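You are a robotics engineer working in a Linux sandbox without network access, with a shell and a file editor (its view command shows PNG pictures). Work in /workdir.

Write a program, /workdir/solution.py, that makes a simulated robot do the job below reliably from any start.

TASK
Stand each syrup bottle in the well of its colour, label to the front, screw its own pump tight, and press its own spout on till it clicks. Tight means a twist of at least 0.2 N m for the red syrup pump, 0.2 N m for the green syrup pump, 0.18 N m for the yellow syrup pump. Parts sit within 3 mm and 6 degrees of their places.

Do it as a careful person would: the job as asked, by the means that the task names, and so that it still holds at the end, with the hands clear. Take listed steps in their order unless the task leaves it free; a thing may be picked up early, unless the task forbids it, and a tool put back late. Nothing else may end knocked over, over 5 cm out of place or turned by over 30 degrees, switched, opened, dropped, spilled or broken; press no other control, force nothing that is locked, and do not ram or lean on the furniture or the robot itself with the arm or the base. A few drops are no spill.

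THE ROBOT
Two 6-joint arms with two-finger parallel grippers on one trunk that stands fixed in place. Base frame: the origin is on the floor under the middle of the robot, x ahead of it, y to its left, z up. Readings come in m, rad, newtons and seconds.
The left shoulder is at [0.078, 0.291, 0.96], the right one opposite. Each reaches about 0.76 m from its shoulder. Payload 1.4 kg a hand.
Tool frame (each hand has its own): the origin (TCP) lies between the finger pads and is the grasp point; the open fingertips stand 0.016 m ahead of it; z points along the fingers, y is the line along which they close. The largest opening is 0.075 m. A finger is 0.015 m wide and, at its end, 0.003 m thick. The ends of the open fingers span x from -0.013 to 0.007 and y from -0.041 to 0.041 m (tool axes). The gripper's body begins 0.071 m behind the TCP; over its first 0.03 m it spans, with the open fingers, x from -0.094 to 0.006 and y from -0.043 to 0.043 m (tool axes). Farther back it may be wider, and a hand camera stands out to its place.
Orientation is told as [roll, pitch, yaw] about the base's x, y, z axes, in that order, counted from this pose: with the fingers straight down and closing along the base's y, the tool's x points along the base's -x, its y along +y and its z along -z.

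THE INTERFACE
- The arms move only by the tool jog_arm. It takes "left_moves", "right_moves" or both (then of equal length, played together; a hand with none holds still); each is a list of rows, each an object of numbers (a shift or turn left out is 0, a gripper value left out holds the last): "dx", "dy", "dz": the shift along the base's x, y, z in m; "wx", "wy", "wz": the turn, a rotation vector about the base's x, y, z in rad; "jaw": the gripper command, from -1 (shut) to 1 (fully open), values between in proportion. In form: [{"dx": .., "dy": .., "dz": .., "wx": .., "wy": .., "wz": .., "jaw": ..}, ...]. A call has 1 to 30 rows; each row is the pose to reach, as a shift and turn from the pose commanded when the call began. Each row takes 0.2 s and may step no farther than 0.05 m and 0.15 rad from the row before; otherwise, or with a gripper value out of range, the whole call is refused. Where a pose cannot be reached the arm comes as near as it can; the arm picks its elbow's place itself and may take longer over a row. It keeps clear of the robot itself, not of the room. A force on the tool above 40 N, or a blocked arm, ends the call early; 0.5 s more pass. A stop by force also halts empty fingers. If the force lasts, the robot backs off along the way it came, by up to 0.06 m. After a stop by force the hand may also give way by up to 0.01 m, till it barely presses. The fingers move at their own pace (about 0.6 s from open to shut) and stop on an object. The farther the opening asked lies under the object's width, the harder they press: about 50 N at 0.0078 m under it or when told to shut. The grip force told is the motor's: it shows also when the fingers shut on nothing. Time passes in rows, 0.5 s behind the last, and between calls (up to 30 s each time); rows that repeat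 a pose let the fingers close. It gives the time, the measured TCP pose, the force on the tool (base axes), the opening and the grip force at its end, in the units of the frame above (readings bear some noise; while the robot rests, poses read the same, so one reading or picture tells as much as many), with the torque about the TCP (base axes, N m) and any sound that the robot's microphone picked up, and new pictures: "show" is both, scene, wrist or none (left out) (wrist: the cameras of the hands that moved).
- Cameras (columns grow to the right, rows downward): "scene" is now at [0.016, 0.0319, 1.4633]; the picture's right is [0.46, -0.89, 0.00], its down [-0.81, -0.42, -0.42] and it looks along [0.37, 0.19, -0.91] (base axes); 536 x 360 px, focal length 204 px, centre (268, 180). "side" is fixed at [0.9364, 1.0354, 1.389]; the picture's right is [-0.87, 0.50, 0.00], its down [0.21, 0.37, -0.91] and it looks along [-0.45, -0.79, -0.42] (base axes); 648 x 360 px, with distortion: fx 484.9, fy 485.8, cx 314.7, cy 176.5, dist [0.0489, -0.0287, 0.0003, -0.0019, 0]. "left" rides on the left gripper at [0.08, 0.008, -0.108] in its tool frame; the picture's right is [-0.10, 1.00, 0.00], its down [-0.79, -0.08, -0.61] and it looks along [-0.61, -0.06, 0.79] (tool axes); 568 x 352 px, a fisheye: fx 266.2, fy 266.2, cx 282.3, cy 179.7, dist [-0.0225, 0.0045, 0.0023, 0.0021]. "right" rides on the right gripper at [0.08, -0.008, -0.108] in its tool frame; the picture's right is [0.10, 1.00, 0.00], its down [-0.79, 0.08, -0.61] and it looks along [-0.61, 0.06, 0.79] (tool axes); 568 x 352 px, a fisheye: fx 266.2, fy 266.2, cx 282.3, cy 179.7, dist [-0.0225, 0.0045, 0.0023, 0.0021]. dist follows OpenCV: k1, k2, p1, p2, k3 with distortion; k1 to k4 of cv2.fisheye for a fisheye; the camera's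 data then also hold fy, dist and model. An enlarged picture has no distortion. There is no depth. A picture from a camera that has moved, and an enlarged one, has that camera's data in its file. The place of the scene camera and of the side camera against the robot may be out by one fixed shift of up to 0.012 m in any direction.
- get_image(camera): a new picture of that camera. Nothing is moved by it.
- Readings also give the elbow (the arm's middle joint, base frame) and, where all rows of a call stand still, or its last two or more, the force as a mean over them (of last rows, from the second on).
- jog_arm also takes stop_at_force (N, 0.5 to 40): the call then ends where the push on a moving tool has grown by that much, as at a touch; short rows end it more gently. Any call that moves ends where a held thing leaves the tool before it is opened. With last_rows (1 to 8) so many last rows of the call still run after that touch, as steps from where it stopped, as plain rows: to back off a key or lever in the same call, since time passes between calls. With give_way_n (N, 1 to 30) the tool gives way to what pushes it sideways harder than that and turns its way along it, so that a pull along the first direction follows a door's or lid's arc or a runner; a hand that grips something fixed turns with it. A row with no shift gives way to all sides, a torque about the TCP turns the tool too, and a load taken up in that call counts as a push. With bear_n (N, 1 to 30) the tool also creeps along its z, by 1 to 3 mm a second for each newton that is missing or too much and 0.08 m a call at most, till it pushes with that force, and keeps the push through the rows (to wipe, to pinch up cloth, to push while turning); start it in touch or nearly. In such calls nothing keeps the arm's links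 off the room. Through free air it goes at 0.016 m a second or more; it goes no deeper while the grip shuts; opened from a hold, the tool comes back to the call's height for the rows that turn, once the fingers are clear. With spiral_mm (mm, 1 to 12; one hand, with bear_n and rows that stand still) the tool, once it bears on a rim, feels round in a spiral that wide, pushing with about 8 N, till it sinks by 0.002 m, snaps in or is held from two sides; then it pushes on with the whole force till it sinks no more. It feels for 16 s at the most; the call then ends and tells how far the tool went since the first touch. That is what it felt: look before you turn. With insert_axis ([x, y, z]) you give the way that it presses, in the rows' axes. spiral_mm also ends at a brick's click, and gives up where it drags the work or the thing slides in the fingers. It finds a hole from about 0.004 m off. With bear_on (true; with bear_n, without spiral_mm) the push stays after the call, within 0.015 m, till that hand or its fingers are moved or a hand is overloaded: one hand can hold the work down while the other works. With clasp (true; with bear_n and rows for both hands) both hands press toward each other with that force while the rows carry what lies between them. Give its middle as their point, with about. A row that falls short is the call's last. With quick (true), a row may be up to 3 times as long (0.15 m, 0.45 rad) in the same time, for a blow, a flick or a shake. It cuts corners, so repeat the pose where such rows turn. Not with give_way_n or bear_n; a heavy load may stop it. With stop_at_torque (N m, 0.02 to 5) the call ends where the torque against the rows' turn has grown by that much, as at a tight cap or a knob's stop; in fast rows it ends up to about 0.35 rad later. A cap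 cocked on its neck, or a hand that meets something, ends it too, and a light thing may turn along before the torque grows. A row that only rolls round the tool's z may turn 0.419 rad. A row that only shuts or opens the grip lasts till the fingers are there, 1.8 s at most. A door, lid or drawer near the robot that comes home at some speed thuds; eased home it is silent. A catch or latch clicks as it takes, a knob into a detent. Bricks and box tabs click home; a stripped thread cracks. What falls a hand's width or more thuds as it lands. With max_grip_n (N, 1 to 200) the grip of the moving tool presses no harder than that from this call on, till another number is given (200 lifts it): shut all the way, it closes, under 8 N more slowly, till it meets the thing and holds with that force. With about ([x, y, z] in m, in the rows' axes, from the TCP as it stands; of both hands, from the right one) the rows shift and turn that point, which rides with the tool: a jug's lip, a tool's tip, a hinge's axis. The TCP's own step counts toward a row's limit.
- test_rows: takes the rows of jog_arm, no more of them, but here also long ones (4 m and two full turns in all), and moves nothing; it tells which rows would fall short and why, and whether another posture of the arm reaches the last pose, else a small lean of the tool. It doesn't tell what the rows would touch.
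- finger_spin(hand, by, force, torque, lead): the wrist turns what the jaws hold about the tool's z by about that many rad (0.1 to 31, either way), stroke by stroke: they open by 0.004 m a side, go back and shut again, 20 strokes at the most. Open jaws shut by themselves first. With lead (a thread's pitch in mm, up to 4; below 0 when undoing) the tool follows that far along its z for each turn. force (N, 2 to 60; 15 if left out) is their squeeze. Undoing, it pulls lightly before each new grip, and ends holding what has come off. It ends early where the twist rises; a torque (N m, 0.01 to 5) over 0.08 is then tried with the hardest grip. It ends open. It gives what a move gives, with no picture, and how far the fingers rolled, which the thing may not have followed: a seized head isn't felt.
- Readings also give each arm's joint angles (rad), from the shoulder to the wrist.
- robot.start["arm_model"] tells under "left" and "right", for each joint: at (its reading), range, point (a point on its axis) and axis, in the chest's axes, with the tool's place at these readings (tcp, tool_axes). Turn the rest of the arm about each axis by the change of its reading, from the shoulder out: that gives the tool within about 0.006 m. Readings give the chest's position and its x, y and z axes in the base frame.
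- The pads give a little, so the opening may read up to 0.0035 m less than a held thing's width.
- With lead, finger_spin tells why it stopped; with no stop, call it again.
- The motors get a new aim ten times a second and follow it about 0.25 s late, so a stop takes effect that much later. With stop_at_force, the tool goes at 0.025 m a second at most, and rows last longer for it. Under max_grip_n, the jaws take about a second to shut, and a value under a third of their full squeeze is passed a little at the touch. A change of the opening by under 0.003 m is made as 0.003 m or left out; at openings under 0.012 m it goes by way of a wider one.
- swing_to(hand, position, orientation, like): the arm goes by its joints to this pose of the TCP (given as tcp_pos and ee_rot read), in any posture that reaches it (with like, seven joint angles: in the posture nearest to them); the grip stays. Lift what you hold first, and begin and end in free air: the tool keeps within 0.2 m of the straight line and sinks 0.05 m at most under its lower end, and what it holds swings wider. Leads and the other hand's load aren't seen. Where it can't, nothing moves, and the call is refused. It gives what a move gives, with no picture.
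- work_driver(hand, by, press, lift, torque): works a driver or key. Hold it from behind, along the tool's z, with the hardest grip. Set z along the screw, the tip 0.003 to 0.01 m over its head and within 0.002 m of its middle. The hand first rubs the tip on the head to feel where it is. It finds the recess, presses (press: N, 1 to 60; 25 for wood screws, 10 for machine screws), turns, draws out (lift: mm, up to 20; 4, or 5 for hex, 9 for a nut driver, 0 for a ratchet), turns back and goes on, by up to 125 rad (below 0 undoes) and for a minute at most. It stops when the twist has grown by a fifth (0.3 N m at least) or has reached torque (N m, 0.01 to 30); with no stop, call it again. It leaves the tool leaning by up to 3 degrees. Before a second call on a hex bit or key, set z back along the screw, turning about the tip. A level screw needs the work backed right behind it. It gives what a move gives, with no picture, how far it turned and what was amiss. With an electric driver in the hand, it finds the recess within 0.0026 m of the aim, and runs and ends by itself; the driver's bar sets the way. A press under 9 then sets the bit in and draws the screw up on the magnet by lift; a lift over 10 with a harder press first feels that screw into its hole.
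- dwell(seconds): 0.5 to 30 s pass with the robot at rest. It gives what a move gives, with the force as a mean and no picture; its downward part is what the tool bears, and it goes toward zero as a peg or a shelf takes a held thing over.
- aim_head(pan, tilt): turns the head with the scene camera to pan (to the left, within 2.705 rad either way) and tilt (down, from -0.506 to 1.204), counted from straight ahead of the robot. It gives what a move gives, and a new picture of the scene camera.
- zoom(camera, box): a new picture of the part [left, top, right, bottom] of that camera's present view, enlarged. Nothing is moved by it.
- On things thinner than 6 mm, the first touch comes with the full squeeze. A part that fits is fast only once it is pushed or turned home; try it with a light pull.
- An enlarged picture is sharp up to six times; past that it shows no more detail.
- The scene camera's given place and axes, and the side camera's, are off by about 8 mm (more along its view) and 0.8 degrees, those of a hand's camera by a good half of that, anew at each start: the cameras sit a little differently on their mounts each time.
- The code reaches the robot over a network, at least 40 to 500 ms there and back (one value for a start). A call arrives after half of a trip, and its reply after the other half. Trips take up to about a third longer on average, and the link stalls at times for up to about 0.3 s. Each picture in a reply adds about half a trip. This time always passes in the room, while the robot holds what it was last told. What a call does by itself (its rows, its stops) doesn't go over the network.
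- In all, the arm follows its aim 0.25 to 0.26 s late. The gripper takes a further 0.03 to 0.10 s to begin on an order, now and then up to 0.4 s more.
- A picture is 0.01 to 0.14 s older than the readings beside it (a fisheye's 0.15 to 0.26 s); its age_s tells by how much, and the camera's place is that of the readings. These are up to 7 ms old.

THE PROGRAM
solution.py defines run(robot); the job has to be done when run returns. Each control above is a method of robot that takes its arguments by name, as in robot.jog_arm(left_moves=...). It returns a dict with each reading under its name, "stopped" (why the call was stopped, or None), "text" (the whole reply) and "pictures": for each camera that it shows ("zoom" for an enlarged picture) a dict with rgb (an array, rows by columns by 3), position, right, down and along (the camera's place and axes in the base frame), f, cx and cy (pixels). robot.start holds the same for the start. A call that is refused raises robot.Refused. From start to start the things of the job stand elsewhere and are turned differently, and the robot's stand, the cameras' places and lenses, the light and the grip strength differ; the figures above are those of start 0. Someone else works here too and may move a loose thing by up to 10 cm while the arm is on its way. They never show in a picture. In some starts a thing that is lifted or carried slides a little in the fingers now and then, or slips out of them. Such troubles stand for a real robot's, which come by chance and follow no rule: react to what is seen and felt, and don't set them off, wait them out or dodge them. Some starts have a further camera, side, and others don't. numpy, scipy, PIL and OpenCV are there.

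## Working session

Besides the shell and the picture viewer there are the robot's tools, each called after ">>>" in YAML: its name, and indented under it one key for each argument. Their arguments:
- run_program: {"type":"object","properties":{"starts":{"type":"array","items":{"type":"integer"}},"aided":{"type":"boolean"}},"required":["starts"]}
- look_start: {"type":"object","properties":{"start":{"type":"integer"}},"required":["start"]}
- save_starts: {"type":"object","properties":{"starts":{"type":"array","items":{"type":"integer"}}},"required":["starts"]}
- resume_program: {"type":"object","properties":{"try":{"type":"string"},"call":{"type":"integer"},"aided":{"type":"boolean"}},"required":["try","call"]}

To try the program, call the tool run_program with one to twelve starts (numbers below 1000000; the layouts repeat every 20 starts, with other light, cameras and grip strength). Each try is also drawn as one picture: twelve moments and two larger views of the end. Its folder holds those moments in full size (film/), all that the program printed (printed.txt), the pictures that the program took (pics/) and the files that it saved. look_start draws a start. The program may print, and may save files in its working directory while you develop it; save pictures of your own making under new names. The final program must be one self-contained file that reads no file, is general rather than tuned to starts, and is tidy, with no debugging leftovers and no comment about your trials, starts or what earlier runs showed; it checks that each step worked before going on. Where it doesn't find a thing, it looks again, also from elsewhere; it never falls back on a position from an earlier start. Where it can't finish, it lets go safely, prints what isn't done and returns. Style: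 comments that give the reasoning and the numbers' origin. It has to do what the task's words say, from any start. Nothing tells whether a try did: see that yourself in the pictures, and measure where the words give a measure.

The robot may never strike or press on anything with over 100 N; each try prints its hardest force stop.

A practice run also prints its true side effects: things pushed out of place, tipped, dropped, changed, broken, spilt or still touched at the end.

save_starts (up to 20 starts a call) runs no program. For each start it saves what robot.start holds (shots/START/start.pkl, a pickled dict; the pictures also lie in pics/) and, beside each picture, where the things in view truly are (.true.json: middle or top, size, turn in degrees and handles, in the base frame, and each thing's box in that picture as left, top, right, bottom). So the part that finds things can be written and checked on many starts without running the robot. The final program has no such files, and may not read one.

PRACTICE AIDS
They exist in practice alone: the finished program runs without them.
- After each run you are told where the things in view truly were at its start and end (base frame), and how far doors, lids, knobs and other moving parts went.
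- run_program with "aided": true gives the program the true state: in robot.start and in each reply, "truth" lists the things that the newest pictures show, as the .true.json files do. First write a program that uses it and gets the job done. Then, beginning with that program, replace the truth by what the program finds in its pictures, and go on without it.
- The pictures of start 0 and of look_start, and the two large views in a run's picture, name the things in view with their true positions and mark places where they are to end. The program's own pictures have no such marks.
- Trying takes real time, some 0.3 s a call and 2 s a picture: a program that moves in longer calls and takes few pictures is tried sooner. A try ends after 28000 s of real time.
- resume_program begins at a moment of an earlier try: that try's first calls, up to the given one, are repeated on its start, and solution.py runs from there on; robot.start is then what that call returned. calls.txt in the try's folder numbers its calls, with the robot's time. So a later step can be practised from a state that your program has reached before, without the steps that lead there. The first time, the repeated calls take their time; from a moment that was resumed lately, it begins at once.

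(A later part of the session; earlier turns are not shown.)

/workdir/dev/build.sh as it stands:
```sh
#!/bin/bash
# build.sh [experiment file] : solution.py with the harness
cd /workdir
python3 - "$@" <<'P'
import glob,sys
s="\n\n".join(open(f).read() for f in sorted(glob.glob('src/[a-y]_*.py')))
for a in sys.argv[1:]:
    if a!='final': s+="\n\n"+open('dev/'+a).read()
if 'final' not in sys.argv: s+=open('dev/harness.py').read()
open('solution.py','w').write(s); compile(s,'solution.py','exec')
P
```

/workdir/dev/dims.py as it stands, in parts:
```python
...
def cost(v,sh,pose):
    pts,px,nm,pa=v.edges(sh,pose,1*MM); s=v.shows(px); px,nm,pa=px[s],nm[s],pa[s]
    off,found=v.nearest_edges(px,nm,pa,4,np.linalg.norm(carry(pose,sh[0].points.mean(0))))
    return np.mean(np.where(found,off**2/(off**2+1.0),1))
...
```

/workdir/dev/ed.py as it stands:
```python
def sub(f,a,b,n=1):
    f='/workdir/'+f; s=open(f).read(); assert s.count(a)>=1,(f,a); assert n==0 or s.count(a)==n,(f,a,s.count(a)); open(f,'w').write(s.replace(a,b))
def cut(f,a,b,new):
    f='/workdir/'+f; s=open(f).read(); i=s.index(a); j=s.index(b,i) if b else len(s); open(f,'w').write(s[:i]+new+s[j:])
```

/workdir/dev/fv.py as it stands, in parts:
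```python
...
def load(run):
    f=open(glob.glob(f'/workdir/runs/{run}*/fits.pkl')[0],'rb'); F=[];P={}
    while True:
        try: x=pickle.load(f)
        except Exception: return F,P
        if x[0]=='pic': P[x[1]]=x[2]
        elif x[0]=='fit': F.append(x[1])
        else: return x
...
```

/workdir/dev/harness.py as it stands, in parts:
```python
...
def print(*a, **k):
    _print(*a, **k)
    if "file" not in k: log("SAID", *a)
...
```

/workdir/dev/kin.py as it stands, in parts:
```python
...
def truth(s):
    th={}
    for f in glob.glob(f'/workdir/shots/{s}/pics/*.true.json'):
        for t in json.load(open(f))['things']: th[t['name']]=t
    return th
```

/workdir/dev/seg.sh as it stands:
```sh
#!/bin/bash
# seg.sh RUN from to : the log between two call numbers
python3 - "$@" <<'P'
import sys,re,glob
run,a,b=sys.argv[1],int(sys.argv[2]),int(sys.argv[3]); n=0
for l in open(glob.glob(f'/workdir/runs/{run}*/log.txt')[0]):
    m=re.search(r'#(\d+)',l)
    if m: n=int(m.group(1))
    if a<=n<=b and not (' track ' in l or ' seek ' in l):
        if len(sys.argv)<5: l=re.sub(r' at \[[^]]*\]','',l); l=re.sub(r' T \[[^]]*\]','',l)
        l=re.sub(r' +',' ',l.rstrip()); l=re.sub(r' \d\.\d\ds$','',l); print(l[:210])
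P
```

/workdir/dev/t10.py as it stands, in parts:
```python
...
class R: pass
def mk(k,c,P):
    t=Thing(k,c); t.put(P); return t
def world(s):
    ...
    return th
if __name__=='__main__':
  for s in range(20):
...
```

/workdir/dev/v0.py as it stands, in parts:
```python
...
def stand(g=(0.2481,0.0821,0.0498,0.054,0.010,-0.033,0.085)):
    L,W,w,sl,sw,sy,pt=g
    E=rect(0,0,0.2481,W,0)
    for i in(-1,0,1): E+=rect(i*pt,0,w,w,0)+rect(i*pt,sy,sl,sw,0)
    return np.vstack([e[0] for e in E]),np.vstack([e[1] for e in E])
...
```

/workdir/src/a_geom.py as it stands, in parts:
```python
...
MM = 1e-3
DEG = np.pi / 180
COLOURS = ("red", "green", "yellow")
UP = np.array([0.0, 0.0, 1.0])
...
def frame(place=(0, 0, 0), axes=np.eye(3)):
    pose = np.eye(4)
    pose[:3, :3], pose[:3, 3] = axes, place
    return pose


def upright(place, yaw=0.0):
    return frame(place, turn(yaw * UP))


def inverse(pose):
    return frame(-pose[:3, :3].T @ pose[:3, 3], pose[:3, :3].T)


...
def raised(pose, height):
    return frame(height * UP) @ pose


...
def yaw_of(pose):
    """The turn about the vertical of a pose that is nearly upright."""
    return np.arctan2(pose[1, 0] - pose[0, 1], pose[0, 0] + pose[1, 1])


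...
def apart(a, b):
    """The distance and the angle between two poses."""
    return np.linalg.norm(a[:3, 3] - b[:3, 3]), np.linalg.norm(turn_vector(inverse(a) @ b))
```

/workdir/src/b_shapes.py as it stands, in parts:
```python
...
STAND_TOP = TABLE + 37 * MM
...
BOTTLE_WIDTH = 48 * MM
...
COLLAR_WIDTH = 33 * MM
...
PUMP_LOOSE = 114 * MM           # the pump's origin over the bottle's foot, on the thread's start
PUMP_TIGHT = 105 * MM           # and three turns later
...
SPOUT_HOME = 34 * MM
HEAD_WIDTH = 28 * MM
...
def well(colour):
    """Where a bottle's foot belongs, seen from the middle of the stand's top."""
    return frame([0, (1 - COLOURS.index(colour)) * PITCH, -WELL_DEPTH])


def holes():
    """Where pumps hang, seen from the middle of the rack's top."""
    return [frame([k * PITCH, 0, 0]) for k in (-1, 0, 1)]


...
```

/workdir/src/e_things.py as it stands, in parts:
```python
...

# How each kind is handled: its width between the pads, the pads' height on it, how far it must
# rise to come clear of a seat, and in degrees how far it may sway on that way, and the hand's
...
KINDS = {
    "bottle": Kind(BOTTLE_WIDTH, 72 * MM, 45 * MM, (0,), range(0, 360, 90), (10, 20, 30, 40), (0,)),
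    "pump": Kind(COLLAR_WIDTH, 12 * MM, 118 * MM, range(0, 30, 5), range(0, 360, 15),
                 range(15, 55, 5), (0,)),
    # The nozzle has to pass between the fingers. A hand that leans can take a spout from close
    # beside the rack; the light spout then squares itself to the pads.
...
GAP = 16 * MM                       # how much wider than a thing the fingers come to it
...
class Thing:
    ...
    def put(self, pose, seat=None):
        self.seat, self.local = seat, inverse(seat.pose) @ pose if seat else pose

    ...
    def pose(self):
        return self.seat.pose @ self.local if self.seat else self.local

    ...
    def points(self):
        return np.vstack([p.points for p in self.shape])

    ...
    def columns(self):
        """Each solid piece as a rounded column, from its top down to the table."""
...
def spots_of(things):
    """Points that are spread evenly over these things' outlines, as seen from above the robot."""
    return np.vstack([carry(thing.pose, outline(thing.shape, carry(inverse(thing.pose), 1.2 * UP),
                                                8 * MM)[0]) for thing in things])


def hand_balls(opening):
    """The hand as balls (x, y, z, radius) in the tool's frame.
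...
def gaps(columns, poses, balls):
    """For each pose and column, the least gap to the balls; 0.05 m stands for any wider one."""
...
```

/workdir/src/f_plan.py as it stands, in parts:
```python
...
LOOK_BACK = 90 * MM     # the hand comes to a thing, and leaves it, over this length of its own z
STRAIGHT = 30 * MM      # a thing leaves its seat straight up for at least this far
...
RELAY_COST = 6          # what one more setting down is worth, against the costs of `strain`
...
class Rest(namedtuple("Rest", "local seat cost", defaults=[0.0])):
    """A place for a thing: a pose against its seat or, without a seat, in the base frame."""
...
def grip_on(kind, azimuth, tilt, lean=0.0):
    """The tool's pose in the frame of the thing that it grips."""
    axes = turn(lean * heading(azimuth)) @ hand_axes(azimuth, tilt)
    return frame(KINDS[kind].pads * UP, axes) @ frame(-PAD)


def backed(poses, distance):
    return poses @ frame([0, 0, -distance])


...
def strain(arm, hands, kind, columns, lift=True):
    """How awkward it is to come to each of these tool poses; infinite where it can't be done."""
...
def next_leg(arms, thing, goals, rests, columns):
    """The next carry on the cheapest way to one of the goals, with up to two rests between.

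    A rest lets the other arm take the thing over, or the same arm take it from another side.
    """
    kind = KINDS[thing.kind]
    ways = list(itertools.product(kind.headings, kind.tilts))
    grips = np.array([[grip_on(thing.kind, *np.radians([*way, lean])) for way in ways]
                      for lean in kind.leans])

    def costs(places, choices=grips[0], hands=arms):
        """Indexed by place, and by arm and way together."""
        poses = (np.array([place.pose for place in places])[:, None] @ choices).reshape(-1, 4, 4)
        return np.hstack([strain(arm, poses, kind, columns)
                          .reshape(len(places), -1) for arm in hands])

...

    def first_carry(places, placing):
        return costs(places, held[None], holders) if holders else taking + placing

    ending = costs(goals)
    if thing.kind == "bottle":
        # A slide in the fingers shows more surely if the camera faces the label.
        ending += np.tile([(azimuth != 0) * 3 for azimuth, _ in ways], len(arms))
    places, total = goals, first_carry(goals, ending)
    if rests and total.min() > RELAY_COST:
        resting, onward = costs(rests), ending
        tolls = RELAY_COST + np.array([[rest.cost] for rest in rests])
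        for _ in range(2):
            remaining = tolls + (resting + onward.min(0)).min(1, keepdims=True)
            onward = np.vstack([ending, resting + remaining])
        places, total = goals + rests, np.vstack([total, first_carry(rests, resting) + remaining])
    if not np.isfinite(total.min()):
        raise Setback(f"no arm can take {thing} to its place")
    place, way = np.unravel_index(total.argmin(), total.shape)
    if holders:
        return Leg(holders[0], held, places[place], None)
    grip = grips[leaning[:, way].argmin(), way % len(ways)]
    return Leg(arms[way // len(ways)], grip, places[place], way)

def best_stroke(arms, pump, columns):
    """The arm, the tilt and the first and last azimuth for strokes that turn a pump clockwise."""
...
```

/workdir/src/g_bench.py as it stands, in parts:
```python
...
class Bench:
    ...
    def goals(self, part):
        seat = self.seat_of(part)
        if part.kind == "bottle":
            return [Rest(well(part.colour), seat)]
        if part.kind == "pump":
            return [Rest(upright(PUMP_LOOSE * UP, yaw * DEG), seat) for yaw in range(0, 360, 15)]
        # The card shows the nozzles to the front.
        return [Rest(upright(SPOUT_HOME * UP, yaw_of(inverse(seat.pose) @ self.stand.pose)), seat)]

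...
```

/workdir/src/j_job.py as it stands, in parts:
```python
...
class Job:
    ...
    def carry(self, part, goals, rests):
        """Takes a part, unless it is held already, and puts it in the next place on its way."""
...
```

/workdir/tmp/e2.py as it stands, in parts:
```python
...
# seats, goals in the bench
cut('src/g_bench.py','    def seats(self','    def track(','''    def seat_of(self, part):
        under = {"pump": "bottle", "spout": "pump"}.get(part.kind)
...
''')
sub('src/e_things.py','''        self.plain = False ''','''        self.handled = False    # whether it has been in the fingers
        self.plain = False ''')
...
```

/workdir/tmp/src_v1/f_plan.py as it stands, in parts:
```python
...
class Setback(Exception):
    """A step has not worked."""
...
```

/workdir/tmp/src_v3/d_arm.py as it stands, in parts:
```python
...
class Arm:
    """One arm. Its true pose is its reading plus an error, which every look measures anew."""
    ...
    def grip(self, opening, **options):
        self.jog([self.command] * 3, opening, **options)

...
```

```bash
cd /workdir/dev; cat > t41.py <<'P'
# the planner on made-up layouts
from t10 import *
T0=truth(2); W0=world(2)
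def tray(n): t=T0[n]; return upright([*t['centre'][:2],0],t['yaw']*DEG)
BT,PT=tray('syrup bottle tray'),tray('syrup pump tray')
def made(s):
    g=np.random.default_rng(s); U=g.uniform
    while True:
        x,y=U(0.40,0.525),U(0.01,0.175); th={'stand':mk('stand',None,upright([x,y,STAND_TOP],U(-np.pi,np.pi) if s%2 else U(-65,30)*DEG))}
        b=upright([U(0.42,0.505),y+U(0.24,0.29),0],(-90+U(-13,13))*DEG); p=upright([U(0.43,0.5),y-U(0.22,0.285),0],(-90+U(-10,12))*DEG)
        ok=all(not (abs(carry(inverse(t),spots_of([th['stand']]))[:,:2])<(0.1,0.14)).all(1).any() for t in (b,p))
        th['rack']=mk('rack',None,p@inverse(PT)@W0['rack'].pose)
        for c in COLOURS:
            th['pump',c]=mk('pump',c,None); th['pump',c].put(th['rack'].pose@W0['pump',c].local,th['rack'])
            for k,t,t0,pr,r in (('bottle',b,BT,0.15,0.015),('spout',p,PT,0.25,0.008)):
                P=t@inverse(t0)@W0[k,c].pose; o=frame([-0.0145*(k=='spout'),0,0])
                if g.random()<pr: P=P@o@upright([U(-r,r),U(-r,r),0],U(-np.pi,np.pi))@inverse(o)
                th[k,c]=mk(k,c,P)
        for c in COLOURS:
            t=th['spout',c]; cols=[k for o in th.values() if o is not t and o.kind=='spout' for k in o.columns()]
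            ok&=gaps(cols,t.pose[None],np.c_[t.points,0*t.points[:,0]]).min()>0.004
        if ok: return th
def plan(th,arms):
    out=[]; rack=th['rack']
    for kind in KINDS:
        todo=sorted(COLOURS,key=lambda c:-np.linalg.norm((th['stand'].pose@well(c))[:2,3]-[0.0,-0.3 if kind=='pump' else 0])); n=0
        while todo:
            c=todo.pop(0); n+=1; t=th[kind,c]
            cols=[k for o in th.values() if o is not t for k in o.columns()]
            if kind=='bottle': goals=[Rest(well(c),th['stand'])]
            if kind=='pump': goals=[Rest(upright(PUMP_LOOSE*UP,y*DEG),th['bottle',c]) for y in range(0,360,15)]
            if kind=='spout': goals=[Rest(upright(SPOUT_HOME*UP,yaw_of(inverse(th['pump',c].pose)@th['stand'].pose)),th['pump',c])]
            if kind=='pump': rests=[Rest(h@upright((0,0,0),y*DEG),rack) for y in range(0,360,15) for h in holes() if all(apart(th['pump',o].pose,rack.pose@h)[0]>0.02 for o in COLOURS if o!=c)]
            else:
                sp=np.array([frame([x,y,0.73]) for x in np.arange(0.38,0.56,0.04) for y in np.arange(-0.2,0.45,0.04)])
                sp=sp[gaps(cols,sp,np.zeros((1,4))).min(1)>0.055]
                rests=[Rest(p@upright((0,0,0),y*DEG),None) for p in sp for y in range(0,360,30)]
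            txt=''
            for k in range(4):
                try: leg=next_leg(arms,t,goals,rests,cols)
                except Setback as e:
                    if n<6: txt+='later'; todo.append(c)
                    else:
                        try: next_leg(arms,t,rests,[],cols); txt+='FAILput'
                        except Setback: txt+='FAILtake'
                        t.put(goals[0].pose,goals[0].seat)
                    break
                txt+=leg.arm.side[0].upper()+'%d'%round(np.arctan2(-leg.grip[2,0],-leg.grip[2,2])/DEG)
                t.put(leg.rest.pose,leg.rest.seat)
                if any(leg.rest is g for g in goals):
                    if kind=='pump':
                        t.local[2,3]=PUMP_TIGHT
                        try: best_stroke(arms,t,cols)
                        except Setback: txt+='FAILturn'
                    break
            out.append(c[0]+':'+txt)
        out.append('|')
    return ' '.join(out)
def arms_of(s):
    r=R(); r.start=pickle.load(open(f'../shots/{s%20}/start.pkl','rb')); return [Arm(r,'left'),Arm(r,'right')]
if __name__=='__main__':
    for s in eval(sys.argv[1]):
        th=made(s); P=th['stand'].pose; txt='%d (%.0f %.0f %.0f) '%(s,P[0,3]*1e3,P[1,3]*1e3,yaw_of(P)/DEG); print(txt+plan(th,arms_of(s)),flush=True)
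P
(OMP_NUM_THREADS=1 python3 t41.py "range(0,50)" > ../tmp/p1.txt &  OMP_NUM_THREADS=1 python3 t41.py "range(50,100)" > ../tmp/p2.txt; wait); cat ../tmp/p1.txt ../tmp/p2.txt | grep -c . ; cat ../tmp/p1.txt ../tmp/p2.txt | grep FAIL
```

```text
1Traceback (most recent call last):
  File "/workdir/dev/t41.py", line 40, in plan
    try: leg=next_leg(arms,t,goals,rests,cols)
             ~~~~~~~~^^^^^^^^^^^^^^^^^^^^^^^^^
  File "/workdir/src/f_plan.py", line 140, in next_leg
    raise Setback(f"no arm can take {thing} to its place")
lib.Setback: no arm can take the green bottle to its place

During handling of the above exception, another exception occurred:

Traceback (most recent call last):
  File "/workdir/dev/t41.py", line 63, in <module>
    th=made(s); P=th['stand'].pose; txt='%d (%.0f %.0f %.0f) '%(s,P[0,3]*1e3,P[1,3]*1e3,yaw_of(P)/DEG); print(txt+plan(th,arms_of(s)),flush=True)
                                                                                                                  ~~~~^^^^^^^^^^^^^^^
  File "/workdir/dev/t41.py", line 44, in plan
    try: next_leg(arms,t,rests,[],cols); txt+='FAILput'
         ~~~~~~~~^^^^^^^^^^^^^^^^^^^^^^
  File "/workdir/src/f_plan.py", line 127, in next_leg
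    ending = costs(goals)
  File "/workdir/src/f_plan.py", line 111, in costs
    poses = (np.array([place.pose for place in places])[:, None] @ choices).reshape(-1, 4, 4)
             ~~~~~~~~~~~~~~~~~~~~~~~~~~~~~~~~~~~~~~~~~~~~~~~~~~~~^~~~~~~~~
ValueError: matmul: Input operand 1 has a mismatch in its core dimension 0, with gufunc signature (n?,k),(k,m?)->(n?,m?) (size 4 is different from 1)
Traceback (most recent call last):
  File "/workdir/dev/t41.py", line 40, in plan
    try: leg=next_leg(arms,t,goals,rests,cols)
             ~~~~~~~~^^^^^^^^^^^^^^^^^^^^^^^^^
  File "/workdir/src/f_plan.py", line 140, in next_leg
    raise Setback(f"no arm can take {thing} to its place")
lib.Setback: no arm can take the red spout to its place

During handling of the above exception, another exception occurred:

Traceback (most recent call last):
  File "/workdir/dev/t41.py", line 63, in <module>
    th=made(s); P=th['stand'].pose; txt='%d (%.0f %.0f %.0f) '%(s,P[0,3]*1e3,P[1,3]*1e3,yaw_of(P)/DEG); print(txt+plan(th,arms_of(s)),flush=True)
                                                                                                                  ~~~~^^^^^^^^^^^^^^^
  File "/workdir/dev/t41.py", line 44, in plan
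    try: next_leg(arms,t,rests,[],cols); txt+='FAILput'
         ~~~~~~~~^^^^^^^^^^^^^^^^^^^^^^
  File "/workdir/src/f_plan.py", line 127, in next_leg
    ending = costs(goals)
  File "/workdir/src/f_plan.py", line 111, in costs
    poses = (np.array([place.pose for place in places])[:, None] @ choices).reshape(-1, 4, 4)
             ~~~~~~~~~~~~~~~~~~~~~~~~~~~~~~~~~~~~~~~~~~~~~~~~~~~~^~~~~~~~~
ValueError: matmul: Input operand 1 has a mismatch in its core dimension 0, with gufunc signature (n?,k),(k,m?)->(n?,m?) (size 4 is different from 1)
```

```bash
cd /workdir/dev; python3 - <<'P'
from ed import *
sub('dev/t41.py','>0.055]','>0.049]')
sub('src/f_plan.py','''    kind = KINDS[thing.kind]
    ways = list(''','''    if not goals:
        raise Setback(f"there is no place for {thing}")
    kind = KINDS[thing.kind]
    ways = list(''')
P
(OMP_NUM_THREADS=1 python3 t41.py "range(0,50)" > ../tmp/p1.txt &  OMP_NUM_THREADS=1 python3 t41.py "range(50,100)" > ../tmp/p2.txt; wait); cat ../tmp/p1.txt ../tmp/p2.txt | grep -c . ; cat ../tmp/p1.txt ../tmp/p2.txt | grep FAIL
```

```text
100
15 (487 145 -56) r:L30 g:L20 y:L20 | r:later g:L40 y:R40 r:R35L40 | r:L30 g:L30 y:later y:later y:later y:FAILtake |
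21 (498 110 76) y:L30 g:L20 r:L20 | y:L50 g:L45 r:R45 | y:later g:L40 r:L30 y:later y:later y:FAILput |
51 (518 61 -88) r:L40 g:L30 y:L30 | r:R50 g:R40 y:R35 | r:later g:R40 y:R30L30 r:later r:later r:FAILput |
```

```bash
cd /workdir/dev; cat > t42.py <<'P'
from t41 import *
np.set_printoptions(precision=0,linewidth=220)
for s,c in ((15,'yellow'),(21,'yellow'),(51,'red')):
    th=made(s); arms=arms_of(s); t=th['spout',c]
    if s!=15:
        for k in COLOURS:
            th['bottle',k].put(th['stand'].pose@well(k),th['stand']); th['pump',k].put(raised(th['bottle',k].pose,PUMP_TIGHT),th['bottle',k])
        P=raised(th['pump',c].pose,SPOUT_HOME)
    else:
        P=t.pose
        for k in COLOURS: th['pump',k].put(None)
    cols=[k for o in th.values() if o is not t and o.known for k in o.columns()]
    print(s,P[:3,3]*1e3,yaw_of(P)/DEG,'rack',carry(inverse(th['rack'].pose),t.pose[:3,3])*1e3, yaw_of(inverse(th['rack'].pose)@t.pose)/DEG)
    hs=np.array([-60,-50,-40,-20,0,20,40,50,60,120,130,145,160,180,200,215,230,240]); print('      ',hs*1.0)
    for arm in arms:
        for ti in (0,20,40,50):
            H=np.array([P@grip_on('spout',h*DEG,ti*DEG) for h in hs])
            room=np.min([arm.room(x) for x in (H,backed(H,LOOK_BACK),raised(H,STRAIGHT))],0)/DEG; gap=np.min([gaps(cols,x,hand_balls(HEAD_WIDTH+GAP)).min(1) for x in (H,backed(H,LOOK_BACK/2),backed(H,LOOK_BACK))],0)/MM
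            print(arm.side[0],ti,' '.join('%3.0f/%-3.0f'%(r,g) if r>-5 else '   .   ' for r,g in zip(room,gap)))
P
python3 t42.py
```

```text
15 [567. -72. 734.] -96.51934109843178 rack [ 87.  67. -98.] -97.28140620619918
       [-60. -50. -40. -20.   0.  20.  40.  50.  60. 120. 130. 145. 160. 180. 200. 215. 230. 240.]
l 0    .       .       .       .       .       .       .       .       .       .       .       .       .       .       .       .       .       .   
l 20    .       .       .       .       .       .       .       .       .       .       .       .       .       .       .       .       .       .   
l 40    .       .       .       .       .     -2/23    5/12    7/7     8/3      .       .       .       .       .       .       .       .       .   
l 50    .       .       .       .       .      7/8    17/4    20/5    21/7      .       .       .       .       .       .       .       .       .   
r 0    .       .       .       .       .       .       .       .       .       .       .       .       .       .       .       .       .       .   
r 20    .       .       .       .       .       .       .       .     -4/-13   3/-23   3/-23   2/-23   0/-15  -4/-3     .       .       .       .   
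r 40    .       .       .       .       .       .       .     -1/7     8/3    32/-25  32/-25  28/-24  22/-15   9/-15    .       .       .       .   
r 50    .       .       .       .       .       .       .     -0/5    14/7    45/-25  44/-25  40/-21  32/-15  15/-15    .       .       .       .   
21 [580.  89. 878.] 75.52842854703304 rack [104.  75. -98.] -21.805832597368973
       [-60. -50. -40. -20.   0.  20.  40.  50.  60. 120. 130. 145. 160. 180. 200. 215. 230. 240.]
l 0    .       .       .       .       .       .       .       .       .       .       .       .       .       .       .       .       .       .   
l 20    .       .       .       .       .       .       .       .       .       .       .       .       .       .       .       .       .       .   
l 40   9/18    3/18   -4/18     .       .       .       .       .       .       .       .       .       .       .       .      3/18   11/18   15/18 
l 50  20/18   13/18    4/18     .       .       .       .       .       .       .       .       .       .       .     -3/18   13/18   23/18   28/18 
r 0    .       .       .       .       .       .       .       .       .       .       .       .       .       .       .       .       .       .   
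r 20    .       .       .       .       .       .       .       .       .       .       .       .       .       .       .       .       .       .   
r 40    .       .       .       .       .       .       .       .       .       .       .       .       .       .       .       .       .       .   
r 50   1/18    4/18    5/18    2/18     .       .       .       .       .       .       .       .       .       .       .       .       .       .   
51 [603.  63. 878.] -88.23361161083115 rack [-73.  84. -98.] -0.7078522443722216
       [-60. -50. -40. -20.   0.  20.  40.  50.  60. 120. 130. 145. 160. 180. 200. 215. 230. 240.]
l 0    .       .       .       .       .       .       .       .       .       .       .       .       .       .       .       .       .       .   
l 20    .       .       .       .       .       .       .       .       .       .       .       .       .       .       .       .       .       .   
l 40    .       .       .       .       .     -5/18    4/18    7/18    8/18     .       .       .       .       .       .       .       .       .   
l 50    .       .       .       .       .      6/18   18/18   21/18   23/18   -3/18     .       .       .       .       .       .       .       .   
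r 0    .       .       .       .       .       .       .       .       .       .       .       .       .       .       .       .       .       .   
r 20    .       .       .       .       .       .       .       .       .       .       .       .       .       .       .       .       .       .   
r 40    .       .       .       .       .       .       .       .       .       .       .       .       .       .       .       .       .       .   
r 50    .       .       .       .       .       .       .       .       .      4/18    3/18   -1/18     .       .       .       .       .       .   
```

```bash
cd /workdir/dev; python3 - <<'P'
from ed import *
cut('src/e_things.py','# How each kind','PAD =','''def choice(good, poor=()):
    """Angles to choose from, each with its cost."""
    return {**dict.fromkeys(good, 0), **dict.fromkeys(poor, 3)}


# How each kind is handled: its width between the pads, the pads' height on it, how far it must
# rise to come clear of a seat, and in degrees how far it may sway on that way, and the hand's
# headings, tilts and sideways leans on it.
Kind = namedtuple("Kind", "width pads lift sways headings tilts leans")
KINDS = {
    # A slide in the fingers shows most surely if the camera faces the label.
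    "bottle": Kind(BOTTLE_WIDTH, 72 * MM, 45 * MM, [0], choice([0], [90, 180, 270]),
                   choice([10, 20, 30, 40]), [0]),
    "pump": Kind(COLLAR_WIDTH, 12 * MM, 118 * MM, range(0, 30, 5), choice(range(0, 360, 15)),
                 choice(range(15, 55, 5)), [0]),
    # The nozzle has to pass between the fingers. A hand that leans can take a spout from close
    # beside the rack; the light spout then squares itself to the pads.
    "spout": Kind(HEAD_WIDTH, 17 * MM, 25 * MM, [0],
                  choice([-40, -20, 0, 20, 40, 145, 160, 180, 200, 215], [-50, 50]),
                  choice(range(-20, 50, 10), [50]), [0, -5, 5, -10, 10]),
}
''')
cut('src/f_plan.py','''    def costs(places''','''    places, total = goals, first''','''    tolls = np.tile([kind.headings[azimuth] + kind.tilts[tilt] for azimuth, tilt in ways], len(arms))

    def costs(places, choices=grips[0], hands=arms):
        """Indexed by place, and by arm and way together."""
        poses = (np.array([place.pose for place in places])[:, None] @ choices).reshape(-1, 4, 4)
        return np.hstack([strain(arm, poses, kind, columns)
                          .reshape(len(places), -1) for arm in hands])

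    holders = [arm for arm in arms if arm.load is thing]
    if holders:
        held = inverse(holders[0].hold)
    else:
        leaning = np.vstack([costs([thing], choices) + abs(lean) / 4
                             for lean, choices in zip(kind.leans, grips)])
        taking = leaning.min(0) + tolls
        np.add.at(taking, thing.failed_ways, 3)

    def first_carry(places, placing):
        extra = np.array([[place.cost] for place in places])
        return costs(places, held[None], holders) + extra if holders else taking + placing + extra

    ending = costs(goals)
''')
cut('src/f_plan.py','''        resting, onward = costs(rests), ending''','''        places, total = goals + rests''','''        resting, ending = costs(rests), ending + [[goal.cost] for goal in goals]
        onward, stopping = ending, resting + [[rest.cost] for rest in rests]
        for _ in range(2):
            remaining = RELAY_COST + (resting + tolls + onward.min(0)).min(1, keepdims=True)
            onward = np.vstack([ending, stopping + remaining])
''')
sub('src/g_bench.py','''        # The card shows the nozzles to the front.
        return [Rest(upright(SPOUT_HOME * UP, yaw_of(inverse(seat.pose) @ self.stand.pose)), seat)]''','''        # The card shows the nozzles to the front, so a turned one is the very last resort.
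        front = yaw_of(inverse(seat.pose) @ self.stand.pose)
        return [Rest(upright(SPOUT_HOME * UP, front + yaw * DEG), seat, 10 * abs(yaw))
                for yaw in (0, -15, 15, -30, 30, -60, 60)]''')
P
sed -n '/^def next_leg/,/^def best_stroke/p' ../src/f_plan.py; (OMP_NUM_THREADS=1 python3 t41.py "[15,21,51]+list(range(100,150))" > ../tmp/p1.txt &  OMP_NUM_THREADS=1 python3 t41.py "range(150,200)" > ../tmp/p2.txt; wait); head -3 ../tmp/p1.txt;  cat ../tmp/p1.txt ../tmp/p2.txt | grep -c . ; cat ../tmp/p1.txt ../tmp/p2.txt | grep FAIL
```

```text
def next_leg(arms, thing, goals, rests, columns):
    """The next carry on the cheapest way to one of the goals, with up to two rests between.

    A rest lets the other arm take the thing over, or the same arm take it from another side.
    """
    if not goals:
        raise Setback(f"there is no place for {thing}")
    kind = KINDS[thing.kind]
    ways = list(itertools.product(kind.headings, kind.tilts))
    grips = np.array([[grip_on(thing.kind, *np.radians([*way, lean])) for way in ways]
                      for lean in kind.leans])

    tolls = np.tile([kind.headings[azimuth] + kind.tilts[tilt] for azimuth, tilt in ways], len(arms))

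    def costs(places, choices=grips[0], hands=arms):
        """Indexed by place, and by arm and way together."""
        poses = (np.array([place.pose for place in places])[:, None] @ choices).reshape(-1, 4, 4)
        return np.hstack([strain(arm, poses, kind, columns)
                          .reshape(len(places), -1) for arm in hands])

    holders = [arm for arm in arms if arm.load is thing]
    if holders:
        held = inverse(holders[0].hold)
    else:
        leaning = np.vstack([costs([thing], choices) + abs(lean) / 4
                             for lean, choices in zip(kind.leans, grips)])
        taking = leaning.min(0) + tolls
        np.add.at(taking, thing.failed_ways, 3)

    def first_carry(places, placing):
        extra = np.array([[place.cost] for place in places])
        return costs(places, held[None], holders) + extra if holders else taking + placing + extra

    ending = costs(goals)
    places, total = goals, first_carry(goals, ending)
    if rests and total.min() > RELAY_COST:
        resting, ending = costs(rests), ending + [[goal.cost] for goal in goals]
        onward, stopping = ending, resting + [[rest.cost] for rest in rests]
        for _ in range(2):
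            remaining = RELAY_COST + (resting + tolls + onward.min(0)).min(1, keepdims=True)
            onward = np.vstack([ending, stopping + remaining])
        places, total = goals + rests, np.vstack([total, first_carry(rests, resting) + remaining])
    if not np.isfinite(total.min()):
        raise Setback(f"no arm can take {thing} to its place")
    place, way = np.unravel_index(total.argmin(), total.shape)
    if holders:
        return Leg(holders[0], held, places[place], None)
    grip = grips[leaning[:, way].argmin(), way % len(ways)]
    return Leg(arms[way // len(ways)], grip, places[place], way)


def best_stroke(arms, pump, columns):
15 (487 145 -56) r:L30 g:L20 y:L20 | r:later g:L40 y:R40 r:R35L40 | r:L30 g:L30 y:later y:later y:later y:FAILtake |
21 (498 110 76) y:L30 g:L20 r:L20 | y:L50 g:L45 r:R45 | y:L40L50 g:L40 r:L30 |
51 (518 61 -88) r:L40 g:L30 y:L30 | r:R50 g:R40 y:R35 | r:R20L40 g:R40 y:R30L30 |
103
15 (487 145 -56) r:L30 g:L20 y:L20 | r:later g:L40 y:R40 r:R35L40 | r:L30 g:L30 y:later y:later y:later y:FAILtake |
```

```bash
cd /workdir; python3 - <<'P'
import sys; sys.path.insert(0,'/workdir/dev')
from ed import *
sub('src/f_plan.py','''for lean in kind.leans])

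    tolls''','''for lean in kind.leans])
    tolls''')
P
dev/build.sh; python3 -m pyflakes solution.py 2>/dev/null | head
```

```text
(no output)
```

>>> run_program:
  starts: [65,78]
  aided: true

```text
start 65: the program ran to its end; ended at 1950 s after 948 calls; force stops 0; side effects: none; picture: runs/036_start65/film.png
truly, at the start (base frame, m): syrup stand middle [0.504, 0.044, 0.749], turned -138.0 degrees; red syrup bottle middle [0.506, 0.338, 0.794], turned -93.0 degrees; green syrup bottle middle [0.587, 0.254, 0.794], turned -93.0 degrees; yellow syrup bottle middle [0.417, 0.262, 0.794], turned -93.0 degrees; red syrup pump middle [0.622, -0.225, 0.807], turned -89.0 degrees; red pump spout middle [0.448, -0.144, 0.745], turned -89.0 degrees; green syrup pump middle [0.452, -0.228, 0.807], turned -89.0 degrees; green pump spout middle [0.546, -0.147, 0.745], turned 170.0 degrees; yellow syrup pump middle [0.537, -0.226, 0.807], turned -89.0 degrees; yellow pump spout middle [0.618, -0.141, 0.745], turned -89.0 degrees; syrup pump tray middle [0.536, -0.184, 0.781], turned -89.0 degrees; syrup bottle tray middle [0.504, 0.298, 0.735], turned -93.0 degrees
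truly, at the end (base frame, m): syrup stand middle [0.504, 0.044, 0.749], turned -138.0 degrees; red syrup bottle middle [0.567, 0.1, 0.799], turned -139.0 degrees; green syrup bottle middle [0.504, 0.044, 0.799], turned -140.0 degrees; yellow syrup bottle middle [0.44, -0.013, 0.799], turned -139.0 degrees; red syrup pump middle [0.567, 0.1, 0.818], turned -63.0 degrees; red pump spout middle [0.557, 0.111, 0.889], turned -138.0 degrees; green syrup pump middle [0.504, 0.044, 0.818], turned -50.0 degrees; green pump spout middle [0.494, 0.055, 0.889], turned -138.0 degrees; yellow syrup pump middle [0.44, -0.013, 0.818], turned -49.0 degrees; yellow pump spout middle [0.43, -0.002, 0.889], turned -138.0 degrees; syrup bottle tray middle [0.504, 0.298, 0.736], turned -93.0 degrees
the red bottle is not where it was
the red bottle is not where it was
All three bottles are done.

start 78: the program ran to its end; ended at 139 s after 57 calls; force stops 0; side effects: syrup bottle red is still touched; picture: runs/036_start78/film.png
truly, at the start (base frame, m): syrup stand middle [0.483, 0.059, 0.749], turned 148.0 degrees; red syrup bottle middle [0.495, 0.352, 0.794], turned -94.0 degrees; green syrup bottle middle [0.575, 0.267, 0.794], turned -94.0 degrees; yellow syrup bottle middle [0.405, 0.278, 0.794], turned -94.0 degrees; red syrup pump middle [0.581, -0.222, 0.807], turned -93.0 degrees; red pump spout middle [0.413, -0.129, 0.745], turned -93.0 degrees; green syrup pump middle [0.412, -0.213, 0.807], turned -93.0 degrees; green pump spout middle [0.498, -0.133, 0.745], turned -93.0 degrees; yellow syrup pump middle [0.497, -0.217, 0.807], turned -93.0 degrees; yellow pump spout middle [0.583, -0.138, 0.745], turned -93.0 degrees; syrup bottle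 tray middle [0.493, 0.312, 0.735], turned -94.0 degrees; syrup pump tray middle [0.499, -0.175, 0.781], turned -93.0 degrees
truly, at the end (base frame, m): syrup stand middle [0.483, 0.059, 0.749], turned 148.0 degrees; red syrup bottle middle [0.465, -0.131, 0.92], turned 145.0 degrees; green syrup bottle middle [0.575, 0.267, 0.794], turned -94.0 degrees; yellow syrup bottle middle [0.405, 0.278, 0.794], turned -94.0 degrees; red syrup pump middle [0.581, -0.222, 0.807], turned -93.0 degrees; red pump spout middle [0.413, -0.129, 0.745], turned -93.0 degrees; green syrup pump middle [0.412, -0.213, 0.807], turned -93.0 degrees; green pump spout middle [0.498, -0.133, 0.745], turned -93.0 degrees; yellow syrup pump middle [0.497, -0.217, 0.807], turned -93.0 degrees; yellow pump spout middle [0.583, -0.138, 0.745], turned -93.0 degrees; syrup pump tray middle [0.499, -0.175, 0.781], turned -93.0 degrees; striped tea towel middle [0.771, -0.332, 0.753], its own corners [[0.815, -0.214, 0.731], [0.771, -0.351, 0.731], [0.696, -0.412, 0.731], [0.828, -0.328, 0.765]], 20% lying open; syrup bar leaflet middle [0.814, 0.065, 0.863], turned -90.0 degrees; syrup bottle tray middle [0.493, 0.312, 0.735], turned -94.0 degrees
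the red bottle is not seen in the fingers
CRASH derMode=cv2.BORDER_REPLICATE)
                     ^^^^^^^^^^^^^^^^^^^^^^^^^^^^^^^^
cv2.error: OpenCV(4.12.0) /io/opencv/modules/imgproc/src/imgwarp.cpp:1713: error: (-215:Assertion failed) dst.cols < SHRT_MAX && dst.rows < SHRT_MAX && src.cols < SHRT_MAX && src.rows < SHRT_MAX in function 'remap'
```

```bash
cd /workdir; grep -n "STEP\|SAID\|SLID\|MOVED" runs/036_start78/log.txt | cut -c1-150; dev/seg.sh 036_start78 18 57 | grep -v "try_out\|check_load.*m 0\.[0-4]" | cut -c1-170 | head -70; tail -22 runs/036_start78/log.txt | grep -A1 File | cut -c1-120
```

```text
84:STEP take #19 the red bottle [478.9  331.99 734.  ] left az 86 tilt 30
100:STEP set_down #30 the red bottle to None [370. -25. 730.] left az -60 tilt 30
107:SLID #32 the red bottle [-0.04  0.16 -3.  ] [-0.17  0.33 -0.18]
122:STEP take #41 the red bottle [367.28 -16.7  730.  ] right az 29 tilt 40
164:STEP into_well #53 the red bottle to the stand [539.01  -4.37 739.  ] right az 58 tilt 40
196:SAID the red bottle is not seen in the fingers
197:STEP into_well #55 the red bottle to the stand [539.01  -4.37 739.  ] right az 58 tilt 40
226:    log("STEP", name, f"#{N[0]}", text(*a)); return f(*a, **k)
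266:SAID CRASH derMode=cv2.BORDER_REPLICATE)
STEP take #19 the red bottle [478.9 331.99 734. ] left az 86 tilt 30
 #20 t55 l n17 to [ 256.29 -215.82 -105.43] [13.49 -7.51 44.69] w64.0 F [-2.2, 0.3, 0.8]
 fit75 #21 first_look the red bottle f586 score 0.88 shown 1.00 m 0.70 d [15.27 23.1 1.66] [ 2.4 1.36 -1.49]
 #22 t57 l n7 to [14.51 20. -2.63] [ 2.67 1.47 -0.92] w64.0 F [-1.7, 1.2, -0.6]
 fit76 #23 look the red bottle f679 score 0.88 shown 1.00 m 0.70 d [-0.72 1.52 0.21] [-0.33 0.16 -0.29]
 #24 t60 l n7 to [ -0.37 25. -38.72] [-0.29 0.78 -0.61] w64.0 F [1.1, -0.4, 0.2]
 fit77 #25 look the red bottle f553 score 0.84 shown 1.00 m 0.65 d [-0.76 -0.09 0.46] [ 0.05 -0.04 0.25]
 #26 t63 l n8 to [ 1.56 20.56 -39.18] [-0.23 -0.04 0.03] {'stop_at_force': 12} w64.0 F [-1.2, 0.1, -0.2]
 fit78 #27 look the red bottle f424 score 0.73 shown 0.97 m 0.53 d [-0.91 -0.04 0.45] [ 0.29 0.2 -0.18]
 #28 t66 l n3 to [0. 0. 0.] [0. 0. 0.] {'max_grip_n': 45} w47.4 F [-0.2, -0.8, 3.3]
 #29 t68 l n9 to [-0.25 0.39 45. ] [ 0.16 0.05 -0.19] w47.4 F [-0.7, 0.1, -2.1]
 fit79 #30 check_ the red bottle f461 score 0.72 shown 1.00 m 0.55 d [-0.04 -1.61 0.41] [ 0.2 -0.29 0. ]
 fit80 #30 check_load the red bottle f461 score 0.71 shown 1.00 m 0.52 d [-0.02 -1.71 14.44] [ 0.27 -0.28 0.03]
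 fit81 #30 check_load the red bottle f461 score 0.74 shown 1.00 m 0.55 d [-0.05 -1.61 7.4 ] [ 0.2 -0.3 0.02]
 fit82 #30 check_load the red bottle f461 score 0.72 shown 1.00 m 0.55 d [-0.02 -1.87 0.48] [ 0.39 -0.29 0.07]
 fit83 #30 check_load the red bottle f461 score 0.74 shown 1.00 m 0.53 d [-0.08 0.59 -6.47] [-2.3 -0.37 0.13]
STEP set_down #30 the red bottle to None [370. -25. 730.] left az -60 tilt 30
 #31 t76 l n30 to [-120.89 -332.91 29.23] [ -4.06 6.75 -145.3 ] w47.4 F [0.5, 0.1, 0.5]
 fit84 #32 check_ the red bottle f454 score 0.76 shown 1.00 m 0.68 d [-0.01 0.18 -2.99] [-0.17 0.33 -0.18]
 fit86 #32 check_load the red bottle f454 score 0.76 shown 1.00 m 0.67 d [-0. 0.22 3.99] [-0.19 0.33 -0.18]
 fit87 #32 check_load the red bottle f454 score 0.76 shown 1.00 m 0.67 d [-0.01 0.19 -3. ] [-0.18 0.33 -0.17]
 fit88 #32 check_load the red bottle f454 score 0.76 shown 1.00 m 0.67 d [-0.01 0.18 -9.99] [-0.17 0.33 -0.17]
SLID #32 the red bottle [-0.04 0.16 -3. ] [-0.17 0.33 -0.18]
 #33 t81 l n12 to [ 11.65 -21.46 -52.21] [-0.68 -0.15 -0.17] w47.4 F [-0.6, -0.4, -0.2]
 #34 t86 l n30 to [ 0. 0. -44.7] [0. 0. 0.] {'stop_at_force': 6} w47.4 F [-0.9, 0.9, 2.8] stopped in row 18 (left hand): the force on the tool changed by as much as was a
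 #35 t87 l n27 to [ 0. 0. -35.32] [0. 0. 0.] {'stop_at_force': 6} w47.4 F [0.0, 0.4, 4.5] stopped in row 5 (left hand): the force on the tool changed by as much as was as
 #36 t89 l n3 to [0. 0. 0.] [0. 0. 0.] w64.4 F [0.5, 0.4, -0.1]
 #37 t92 l n10 to [-22.89 39.64 77.79] [ 0.04 -0.07 0.18] w64.4 F [0.9, -0.6, 0.0]
 #38 t96 l n19 to [-129.12 485.08 105.51] [ 5.55 14.13 100.01] w64.4 F [-0.1, -1.3, -0.3]
STEP take #41 the red bottle [367.28 -16.7 730. ] right az 29 tilt 40
 #42 t104 r n21 to [ 75.01 443.5 -121.1 ] [ -3.05 -26.56 68.29] w64.0 F [-1.5, -1.5, -0.3]
 fit97 #43 first_look the red bottle f570 score 0.77 shown 1.00 m 0.56 d [-25.88 -18.04 8.23] [-3.01 1.48 -2.19]
 #44 t108 r n9 to [30.73 38.78 4.81] [ 3.53 -0.16 -1.88] w64.0 F [-1.5, -1.8, 0.0]
 fit98 #45 look the red bottle f664 score 0.76 shown 1.00 m 0.59 d [-1.75 2.93 0. ] [-0.19 -0.24 -0.28]
 #46 t110 r n7 to [ 27.46 13.47 -34.05] [ 0.64 0.59 -0.32] w64.0 F [-1.8, -1.5, 0.7]
 fit99 #47 look the red bottle f552 score 0.73 shown 1.00 m 0.60 d [0.16 0.6 0.37] [0.2 0.08 0.13]
 #48 t114 r n8 to [ 25.83 14.16 -34.28] [-0.05 -0.08 0.55] {'stop_at_force': 12} w64.0 F [-1.4, -0.7, 0.6]
 fit100 #49 look the red bottle f418 score 0.64 shown 0.97 m 0.48 d [0.72 0.82 0.67] [0.06 0.13 0.25]
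 #50 t116 r n5 to [-1.09 -0.47 0.91] [0. 0. 0.] w64.0 F [-0.2, 0.1, -0.5]
 #51 t118 r n3 to [0. 0. 0.] [0. 0. 0.] {'max_grip_n': 45} w47.4 F [0.3, 0.3, 0.5]
 #52 t120 r n8 to [ 1.16 0.91 44.71] [0.23 0.03 0.3 ] w47.4 F [0.1, 0.0, -1.1]
 fit101 #53 check_ the red bottle f432 score 0.74 shown 1.00 m 0.49 d [ 0.93 0.04 -0.01] [ 0.08 -0.28 -0.29]
STEP into_well #53 the red bottle to the stand [539.01 -4.37 739. ] right az 58 tilt 40
 #54 t130 r n13 to [ 77.82 -139.46 85.08] [ -0.69 -15.51 27.75] w47.4 F [0.8, 1.3, -0.9]
 fit131 #55 check_ the red bottle f326 score 0.73 shown 1.00 m 0.48 d [ 0.69 -0.07 0.76] [ 0.18 -0.25 0.11]
 fit148 #55 check_load the red bottle f326 score 0.70 shown 1.00 m 0.50 d [-0.32 -0.06 12.47] [0.01 1.88 0.05]
SAID the red bottle is not seen in the fingers
STEP into_well #55 the red bottle to the stand [539.01 -4.37 739. ] right az 58 tilt 40
 #56 t139 r n7 to [-1.24 -0.67 0.9 ] [-0.11 -0. 0.11] w47.4 F [2.1, 0.8, -0.1]
 fit161 #57 check_ the red bottle f292 score 0.77 shown 1.00 m 0.54 d [ 0.68 -0.09 0.77] [ 0.15 -0.28 0.17]
 fit163 #57 check_load the red bottle f292 score 0.76 shown 1.00 m 0.50 d [ 0.73 -0.04 7.49] [0.1 0.03 0.15]
 fit164 #57 check_load the red bottle f292 score 0.77 shown 1.00 m 0.54 d [ 0.68 -0.08 0.76] [ 0.16 -0.27 0.19]
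 fit165 #57 check_load the red bottle f292 score 0.77 shown 1.00 m 0.54 d [ 0.64 -0.09 -6.18] [ 0.15 -0.38 0.12]
Traceback (most recent call last):
 File "solution.py", line 2075, in run
 try: _run(Spy(robot))
 ~~~~^^^^^^^^^^^^
 File "solution.py", line 1977, in run
 job.do()
 ~~~~~~^^
 File "solution.py", line 1962, in do
 self.stage(kind)
 ~~~~~~~~~~^^^^^^
 File "solution.py", line 1948, in stage
 self.advance(part, setbacks[part])
 ~~~~~~~~~~~~^^^^^^^^^^^^^^^^^^^^^^
 File "solution.py", line 1906, in advance
 self.carry(part, self.bench.goals(part), self.rests(part))
 ~~~~~~~~~~^^^^^^^^^^^^^^^^^^^^^^^^^^^^^^^^^^^^^^^^^^^^^^^^
 File "solution.py", line 1885, in carry
  File "solution.py", line 463, in search
    scores = self.contrast(shape, pose, amounts @ free.T, reach)
  File "solution.py", line 439, in contrast
    inner, outer = (sample(level, pixels + np.float32(s * spread * normals[mine]))
--
  File "solution.py", line 439, in <genexpr>
    inner, outer = (sample(level, pixels + np.float32(s * spread * normals[mine]))
--
  File "solution.py", line 306, in sample
    return cv2.remap(image, np.float32(pixels), None, cv2.INTER_LINEAR,
```

```bash
cd /workdir; grep -n "STEP\|SAID\|SLID\|MOVED" runs/036_start65/log.txt | cut -c1-130
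```

```text
96:STEP take #19 the red bottle [515.31 338.58 734.  ] left az -3 tilt 30
108:STEP into_well #30 the red bottle to the stand [572.23  99.48 739.  ] left az -49 tilt 31
149:STEP take #55 the green bottle [595.97 253.57 734.  ] left az -3 tilt 30
163:STEP into_well #68 the green bottle to the stand [508.57  43.2  739.  ] left az -49 tilt 31
203:STEP take #93 the yellow bottle [424.34 262.14 734.  ] left az -4 tilt 30
216:STEP into_well #105 the yellow bottle to the stand [444.89 -13.04 739.  ] left az -48 tilt 31
255:STEP take #130 the red pump [ 621.43 -225.64  833.  ] right az 31 tilt 50
276:STEP into_hole #148 the red pump to the red bottle [572.25  99.64 853.  ] right az 27 tilt 50
285:SAID the red bottle is not where it was
297:STEP into_hole #157 the red pump to the red bottle [572.27  99.64 853.  ] right az 27 tilt 50
306:SAID the red bottle is not where it was
318:STEP into_hole #166 the red pump to the rack [ 621.43 -225.64  833.  ] right az 31 tilt 51
360:STEP take #191 the green pump [ 451.86 -227.55  833.  ] right az 1 tilt 35
381:STEP into_hole #209 the green pump to the green bottle [508.63  43.29 853.  ] right az 41 tilt 35
441:STEP tighten #242 the green pump
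605:STEP take #387 the yellow pump [ 537.43 -226.71  833.  ] right az 1 tilt 30
627:STEP into_hole #406 the yellow pump to the yellow bottle [444.87 -12.92 853.  ] right az 41 tilt 29
686:STEP tighten #438 the yellow pump
842:STEP take #576 the red pump [ 623.18 -225.69  833.  ] right az 31 tilt 50
863:STEP into_hole #594 the red pump to the red bottle [572.46  99.57 853.  ] right az 57 tilt 50
940:STEP tighten #637 the red pump
994:MOVED #687 red syrup bottle [-1. -1. -4.] [0.567, 0.1, 0.799] 0
1063:MOVED #746 red syrup bottle [0. 0. 4.] [0.567, 0.101, 0.803] 1
1065:MOVED #747 red syrup bottle [ 0. -1. -4.] [0.567, 0.1, 0.799] 0
1101:STEP take #777 the red spout [ 465.48 -143.44  734.  ] left az -19 tilt 40
1116:STEP onto_stem #791 the red spout to the red pump [572.45  99.6  878.  ] left az -68 tilt 41
1150:STEP press_home #809 the red spout to the red pump [572.45  99.6  878.  ] left az -68 tilt 41
1164:STEP take #820 the green spout [ 547.53 -161.37  734.  ] right az 114 tilt 11
1181:STEP set_down #832 the green spout to None [395.  75. 730.] right az 156 tilt 10
1195:STEP take #844 the green spout [400.57  72.92 730.  ] left az -39 tilt 30
1207:STEP onto_stem #855 the green spout to the green pump [508.63  43.49 878.  ] left az -29 tilt 30
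1241:STEP press_home #873 the green spout to the green pump [508.63  43.49 878.  ] left az -29 tilt 30
1254:STEP take #884 the yellow spout [ 638.27 -141.73  734.  ] right az 1 tilt 40
1270:SLID #899 the yellow spout [-2.88 -0.17 -2.74] [-0.14  0.06  0.03]
1271:STEP set_down #899 the yellow spout to None [395. 125. 730.] right az 30 tilt 41
1284:STEP take #910 the yellow spout [402.7  131.17 730.  ] left az 31 tilt 30
1297:STEP onto_stem #922 the yellow spout to the yellow pump [444.64 -12.52 878.  ] left az -48 tilt 30
1331:STEP press_home #940 the yellow spout to the yellow pump [444.64 -12.52 878.  ] left az -49 tilt 30
1341:SAID All three bottles are done.
```

```bash
cd /workdir; dev/seg.sh 036_start65 148 166 | grep -v "try_out" | cut -c1-170
```

```text
 fit173 #148 check_ the red pump f512 score 0.82 shown 0.83 m 0.79 d [0.27 0.2 0.09] [ 0.52 -0.5 0. ]
STEP into_hole #148 the red pump to the red bottle [572.25 99.64 853. ] right az 27 tilt 50
 #149 t308 r n22 to [-230.38 230.26 -38.51] [ 6.26 -6.51 -3.87] w33.0 F [-0.2, 0.3, 0.1]
 fit174 #150 check_ the red pump f415 score 0.78 shown 0.83 m 0.76 d [ 0.15 0.04 -0.09] [-0.06 0.09 -0. ]
 fit175 #150 first_look the stand f415 score 0.99 shown 0.54 m 0.75 d [-9.07 -5.55 -1.99] [-0.26 2.08 -0.43]
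 #151 t312 r n9 to [45.41 29.28 0.44] [ 1.77 1.29 -0.33] w33.0 F [-1.0, -1.0, -0.1]
 fit176 #152 check_ the red pump f446 score 0.81 shown 0.82 m 0.71 d [-0.07 -0.12 0.03] [-0.03 -0.05 0. ]
 fit177 #152 look the stand f446 score 1.00 shown 0.40 m 0.70 d [-0.48 1.95 0.11] [ 0.02 -0.33 0.18]
 fit178 #153 check_ the red pump f543 score 0.77 shown 0.83 m 0.73 d [-0.37 -0.25 -0.03] [-0.23 0.3 0. ]
 fit179 #153 look the red bottle f543 score 0.35 shown 0.76 m 0.27 d [-0.36 -0. -0.1 ] [-0. 0.03 -0.32]
SAID the red bottle is not where it was
 #154 t319 r n19 to [ -61.32 -356.68 -54.92] [ -4.33 10.85 -25.31] w33.0 F [-0.7, 0.0, 0.5]
STEP into_hole #157 the red pump to the red bottle [572.27 99.64 853. ] right az 27 tilt 50
 #158 t335 r n19 to [ 7.88 331.5 53.94] [ 3.95 -11.17 26.49] w33.0 F [-1.6, -1.8, 0.0]
 fit190 #159 check_ the red pump f412 score 0.78 shown 0.83 m 0.76 d [ 0.46 0.5 -0.03] [ 0.13 -0.18 0. ]
 fit191 #159 first_look the stand f412 score 0.84 shown 0.46 m 0.65 d [ 0.33 -1.64 0.07] [ 0.01 0.15 -0.07]
 #160 t341 r n19 to [53.81 26.59 2.59] [ 0.39 0.01 -0.53] w33.0 F [-1.1, -0.1, 0.4]
 fit192 #161 check_ the red pump f448 score 0.79 shown 0.83 m 0.71 d [-0.61 -0.48 -0.11] [-0.47 0.96 0. ]
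 fit193 #161 look the stand f448 score 1.00 shown 0.41 m 0.72 d [ 0.06 1.12 -0.04] [ 0.02 -0.15 0.08]
 fit194 #162 check_ the red pump f545 score 0.80 shown 0.81 m 0.78 d [-0.1 -0.18 0.01] [-0.18 -0.07 -0. ]
 fit195 #162 look the red bottle f545 score 0.25 shown 0.65 m 0.34 d [-0.22 -0.03 -0.04] [ 0. 0.04 -0.25]
SAID the red bottle is not where it was
 #163 t348 r n19 to [ -59.83 -356.94 -54.17] [ -3.74 9.46 -25.77] w33.0 F [-0.4, 0.7, 0.3]
STEP into_hole #166 the red pump to the rack [ 621.43 -225.64 833. ] right az 31 tilt 51
```

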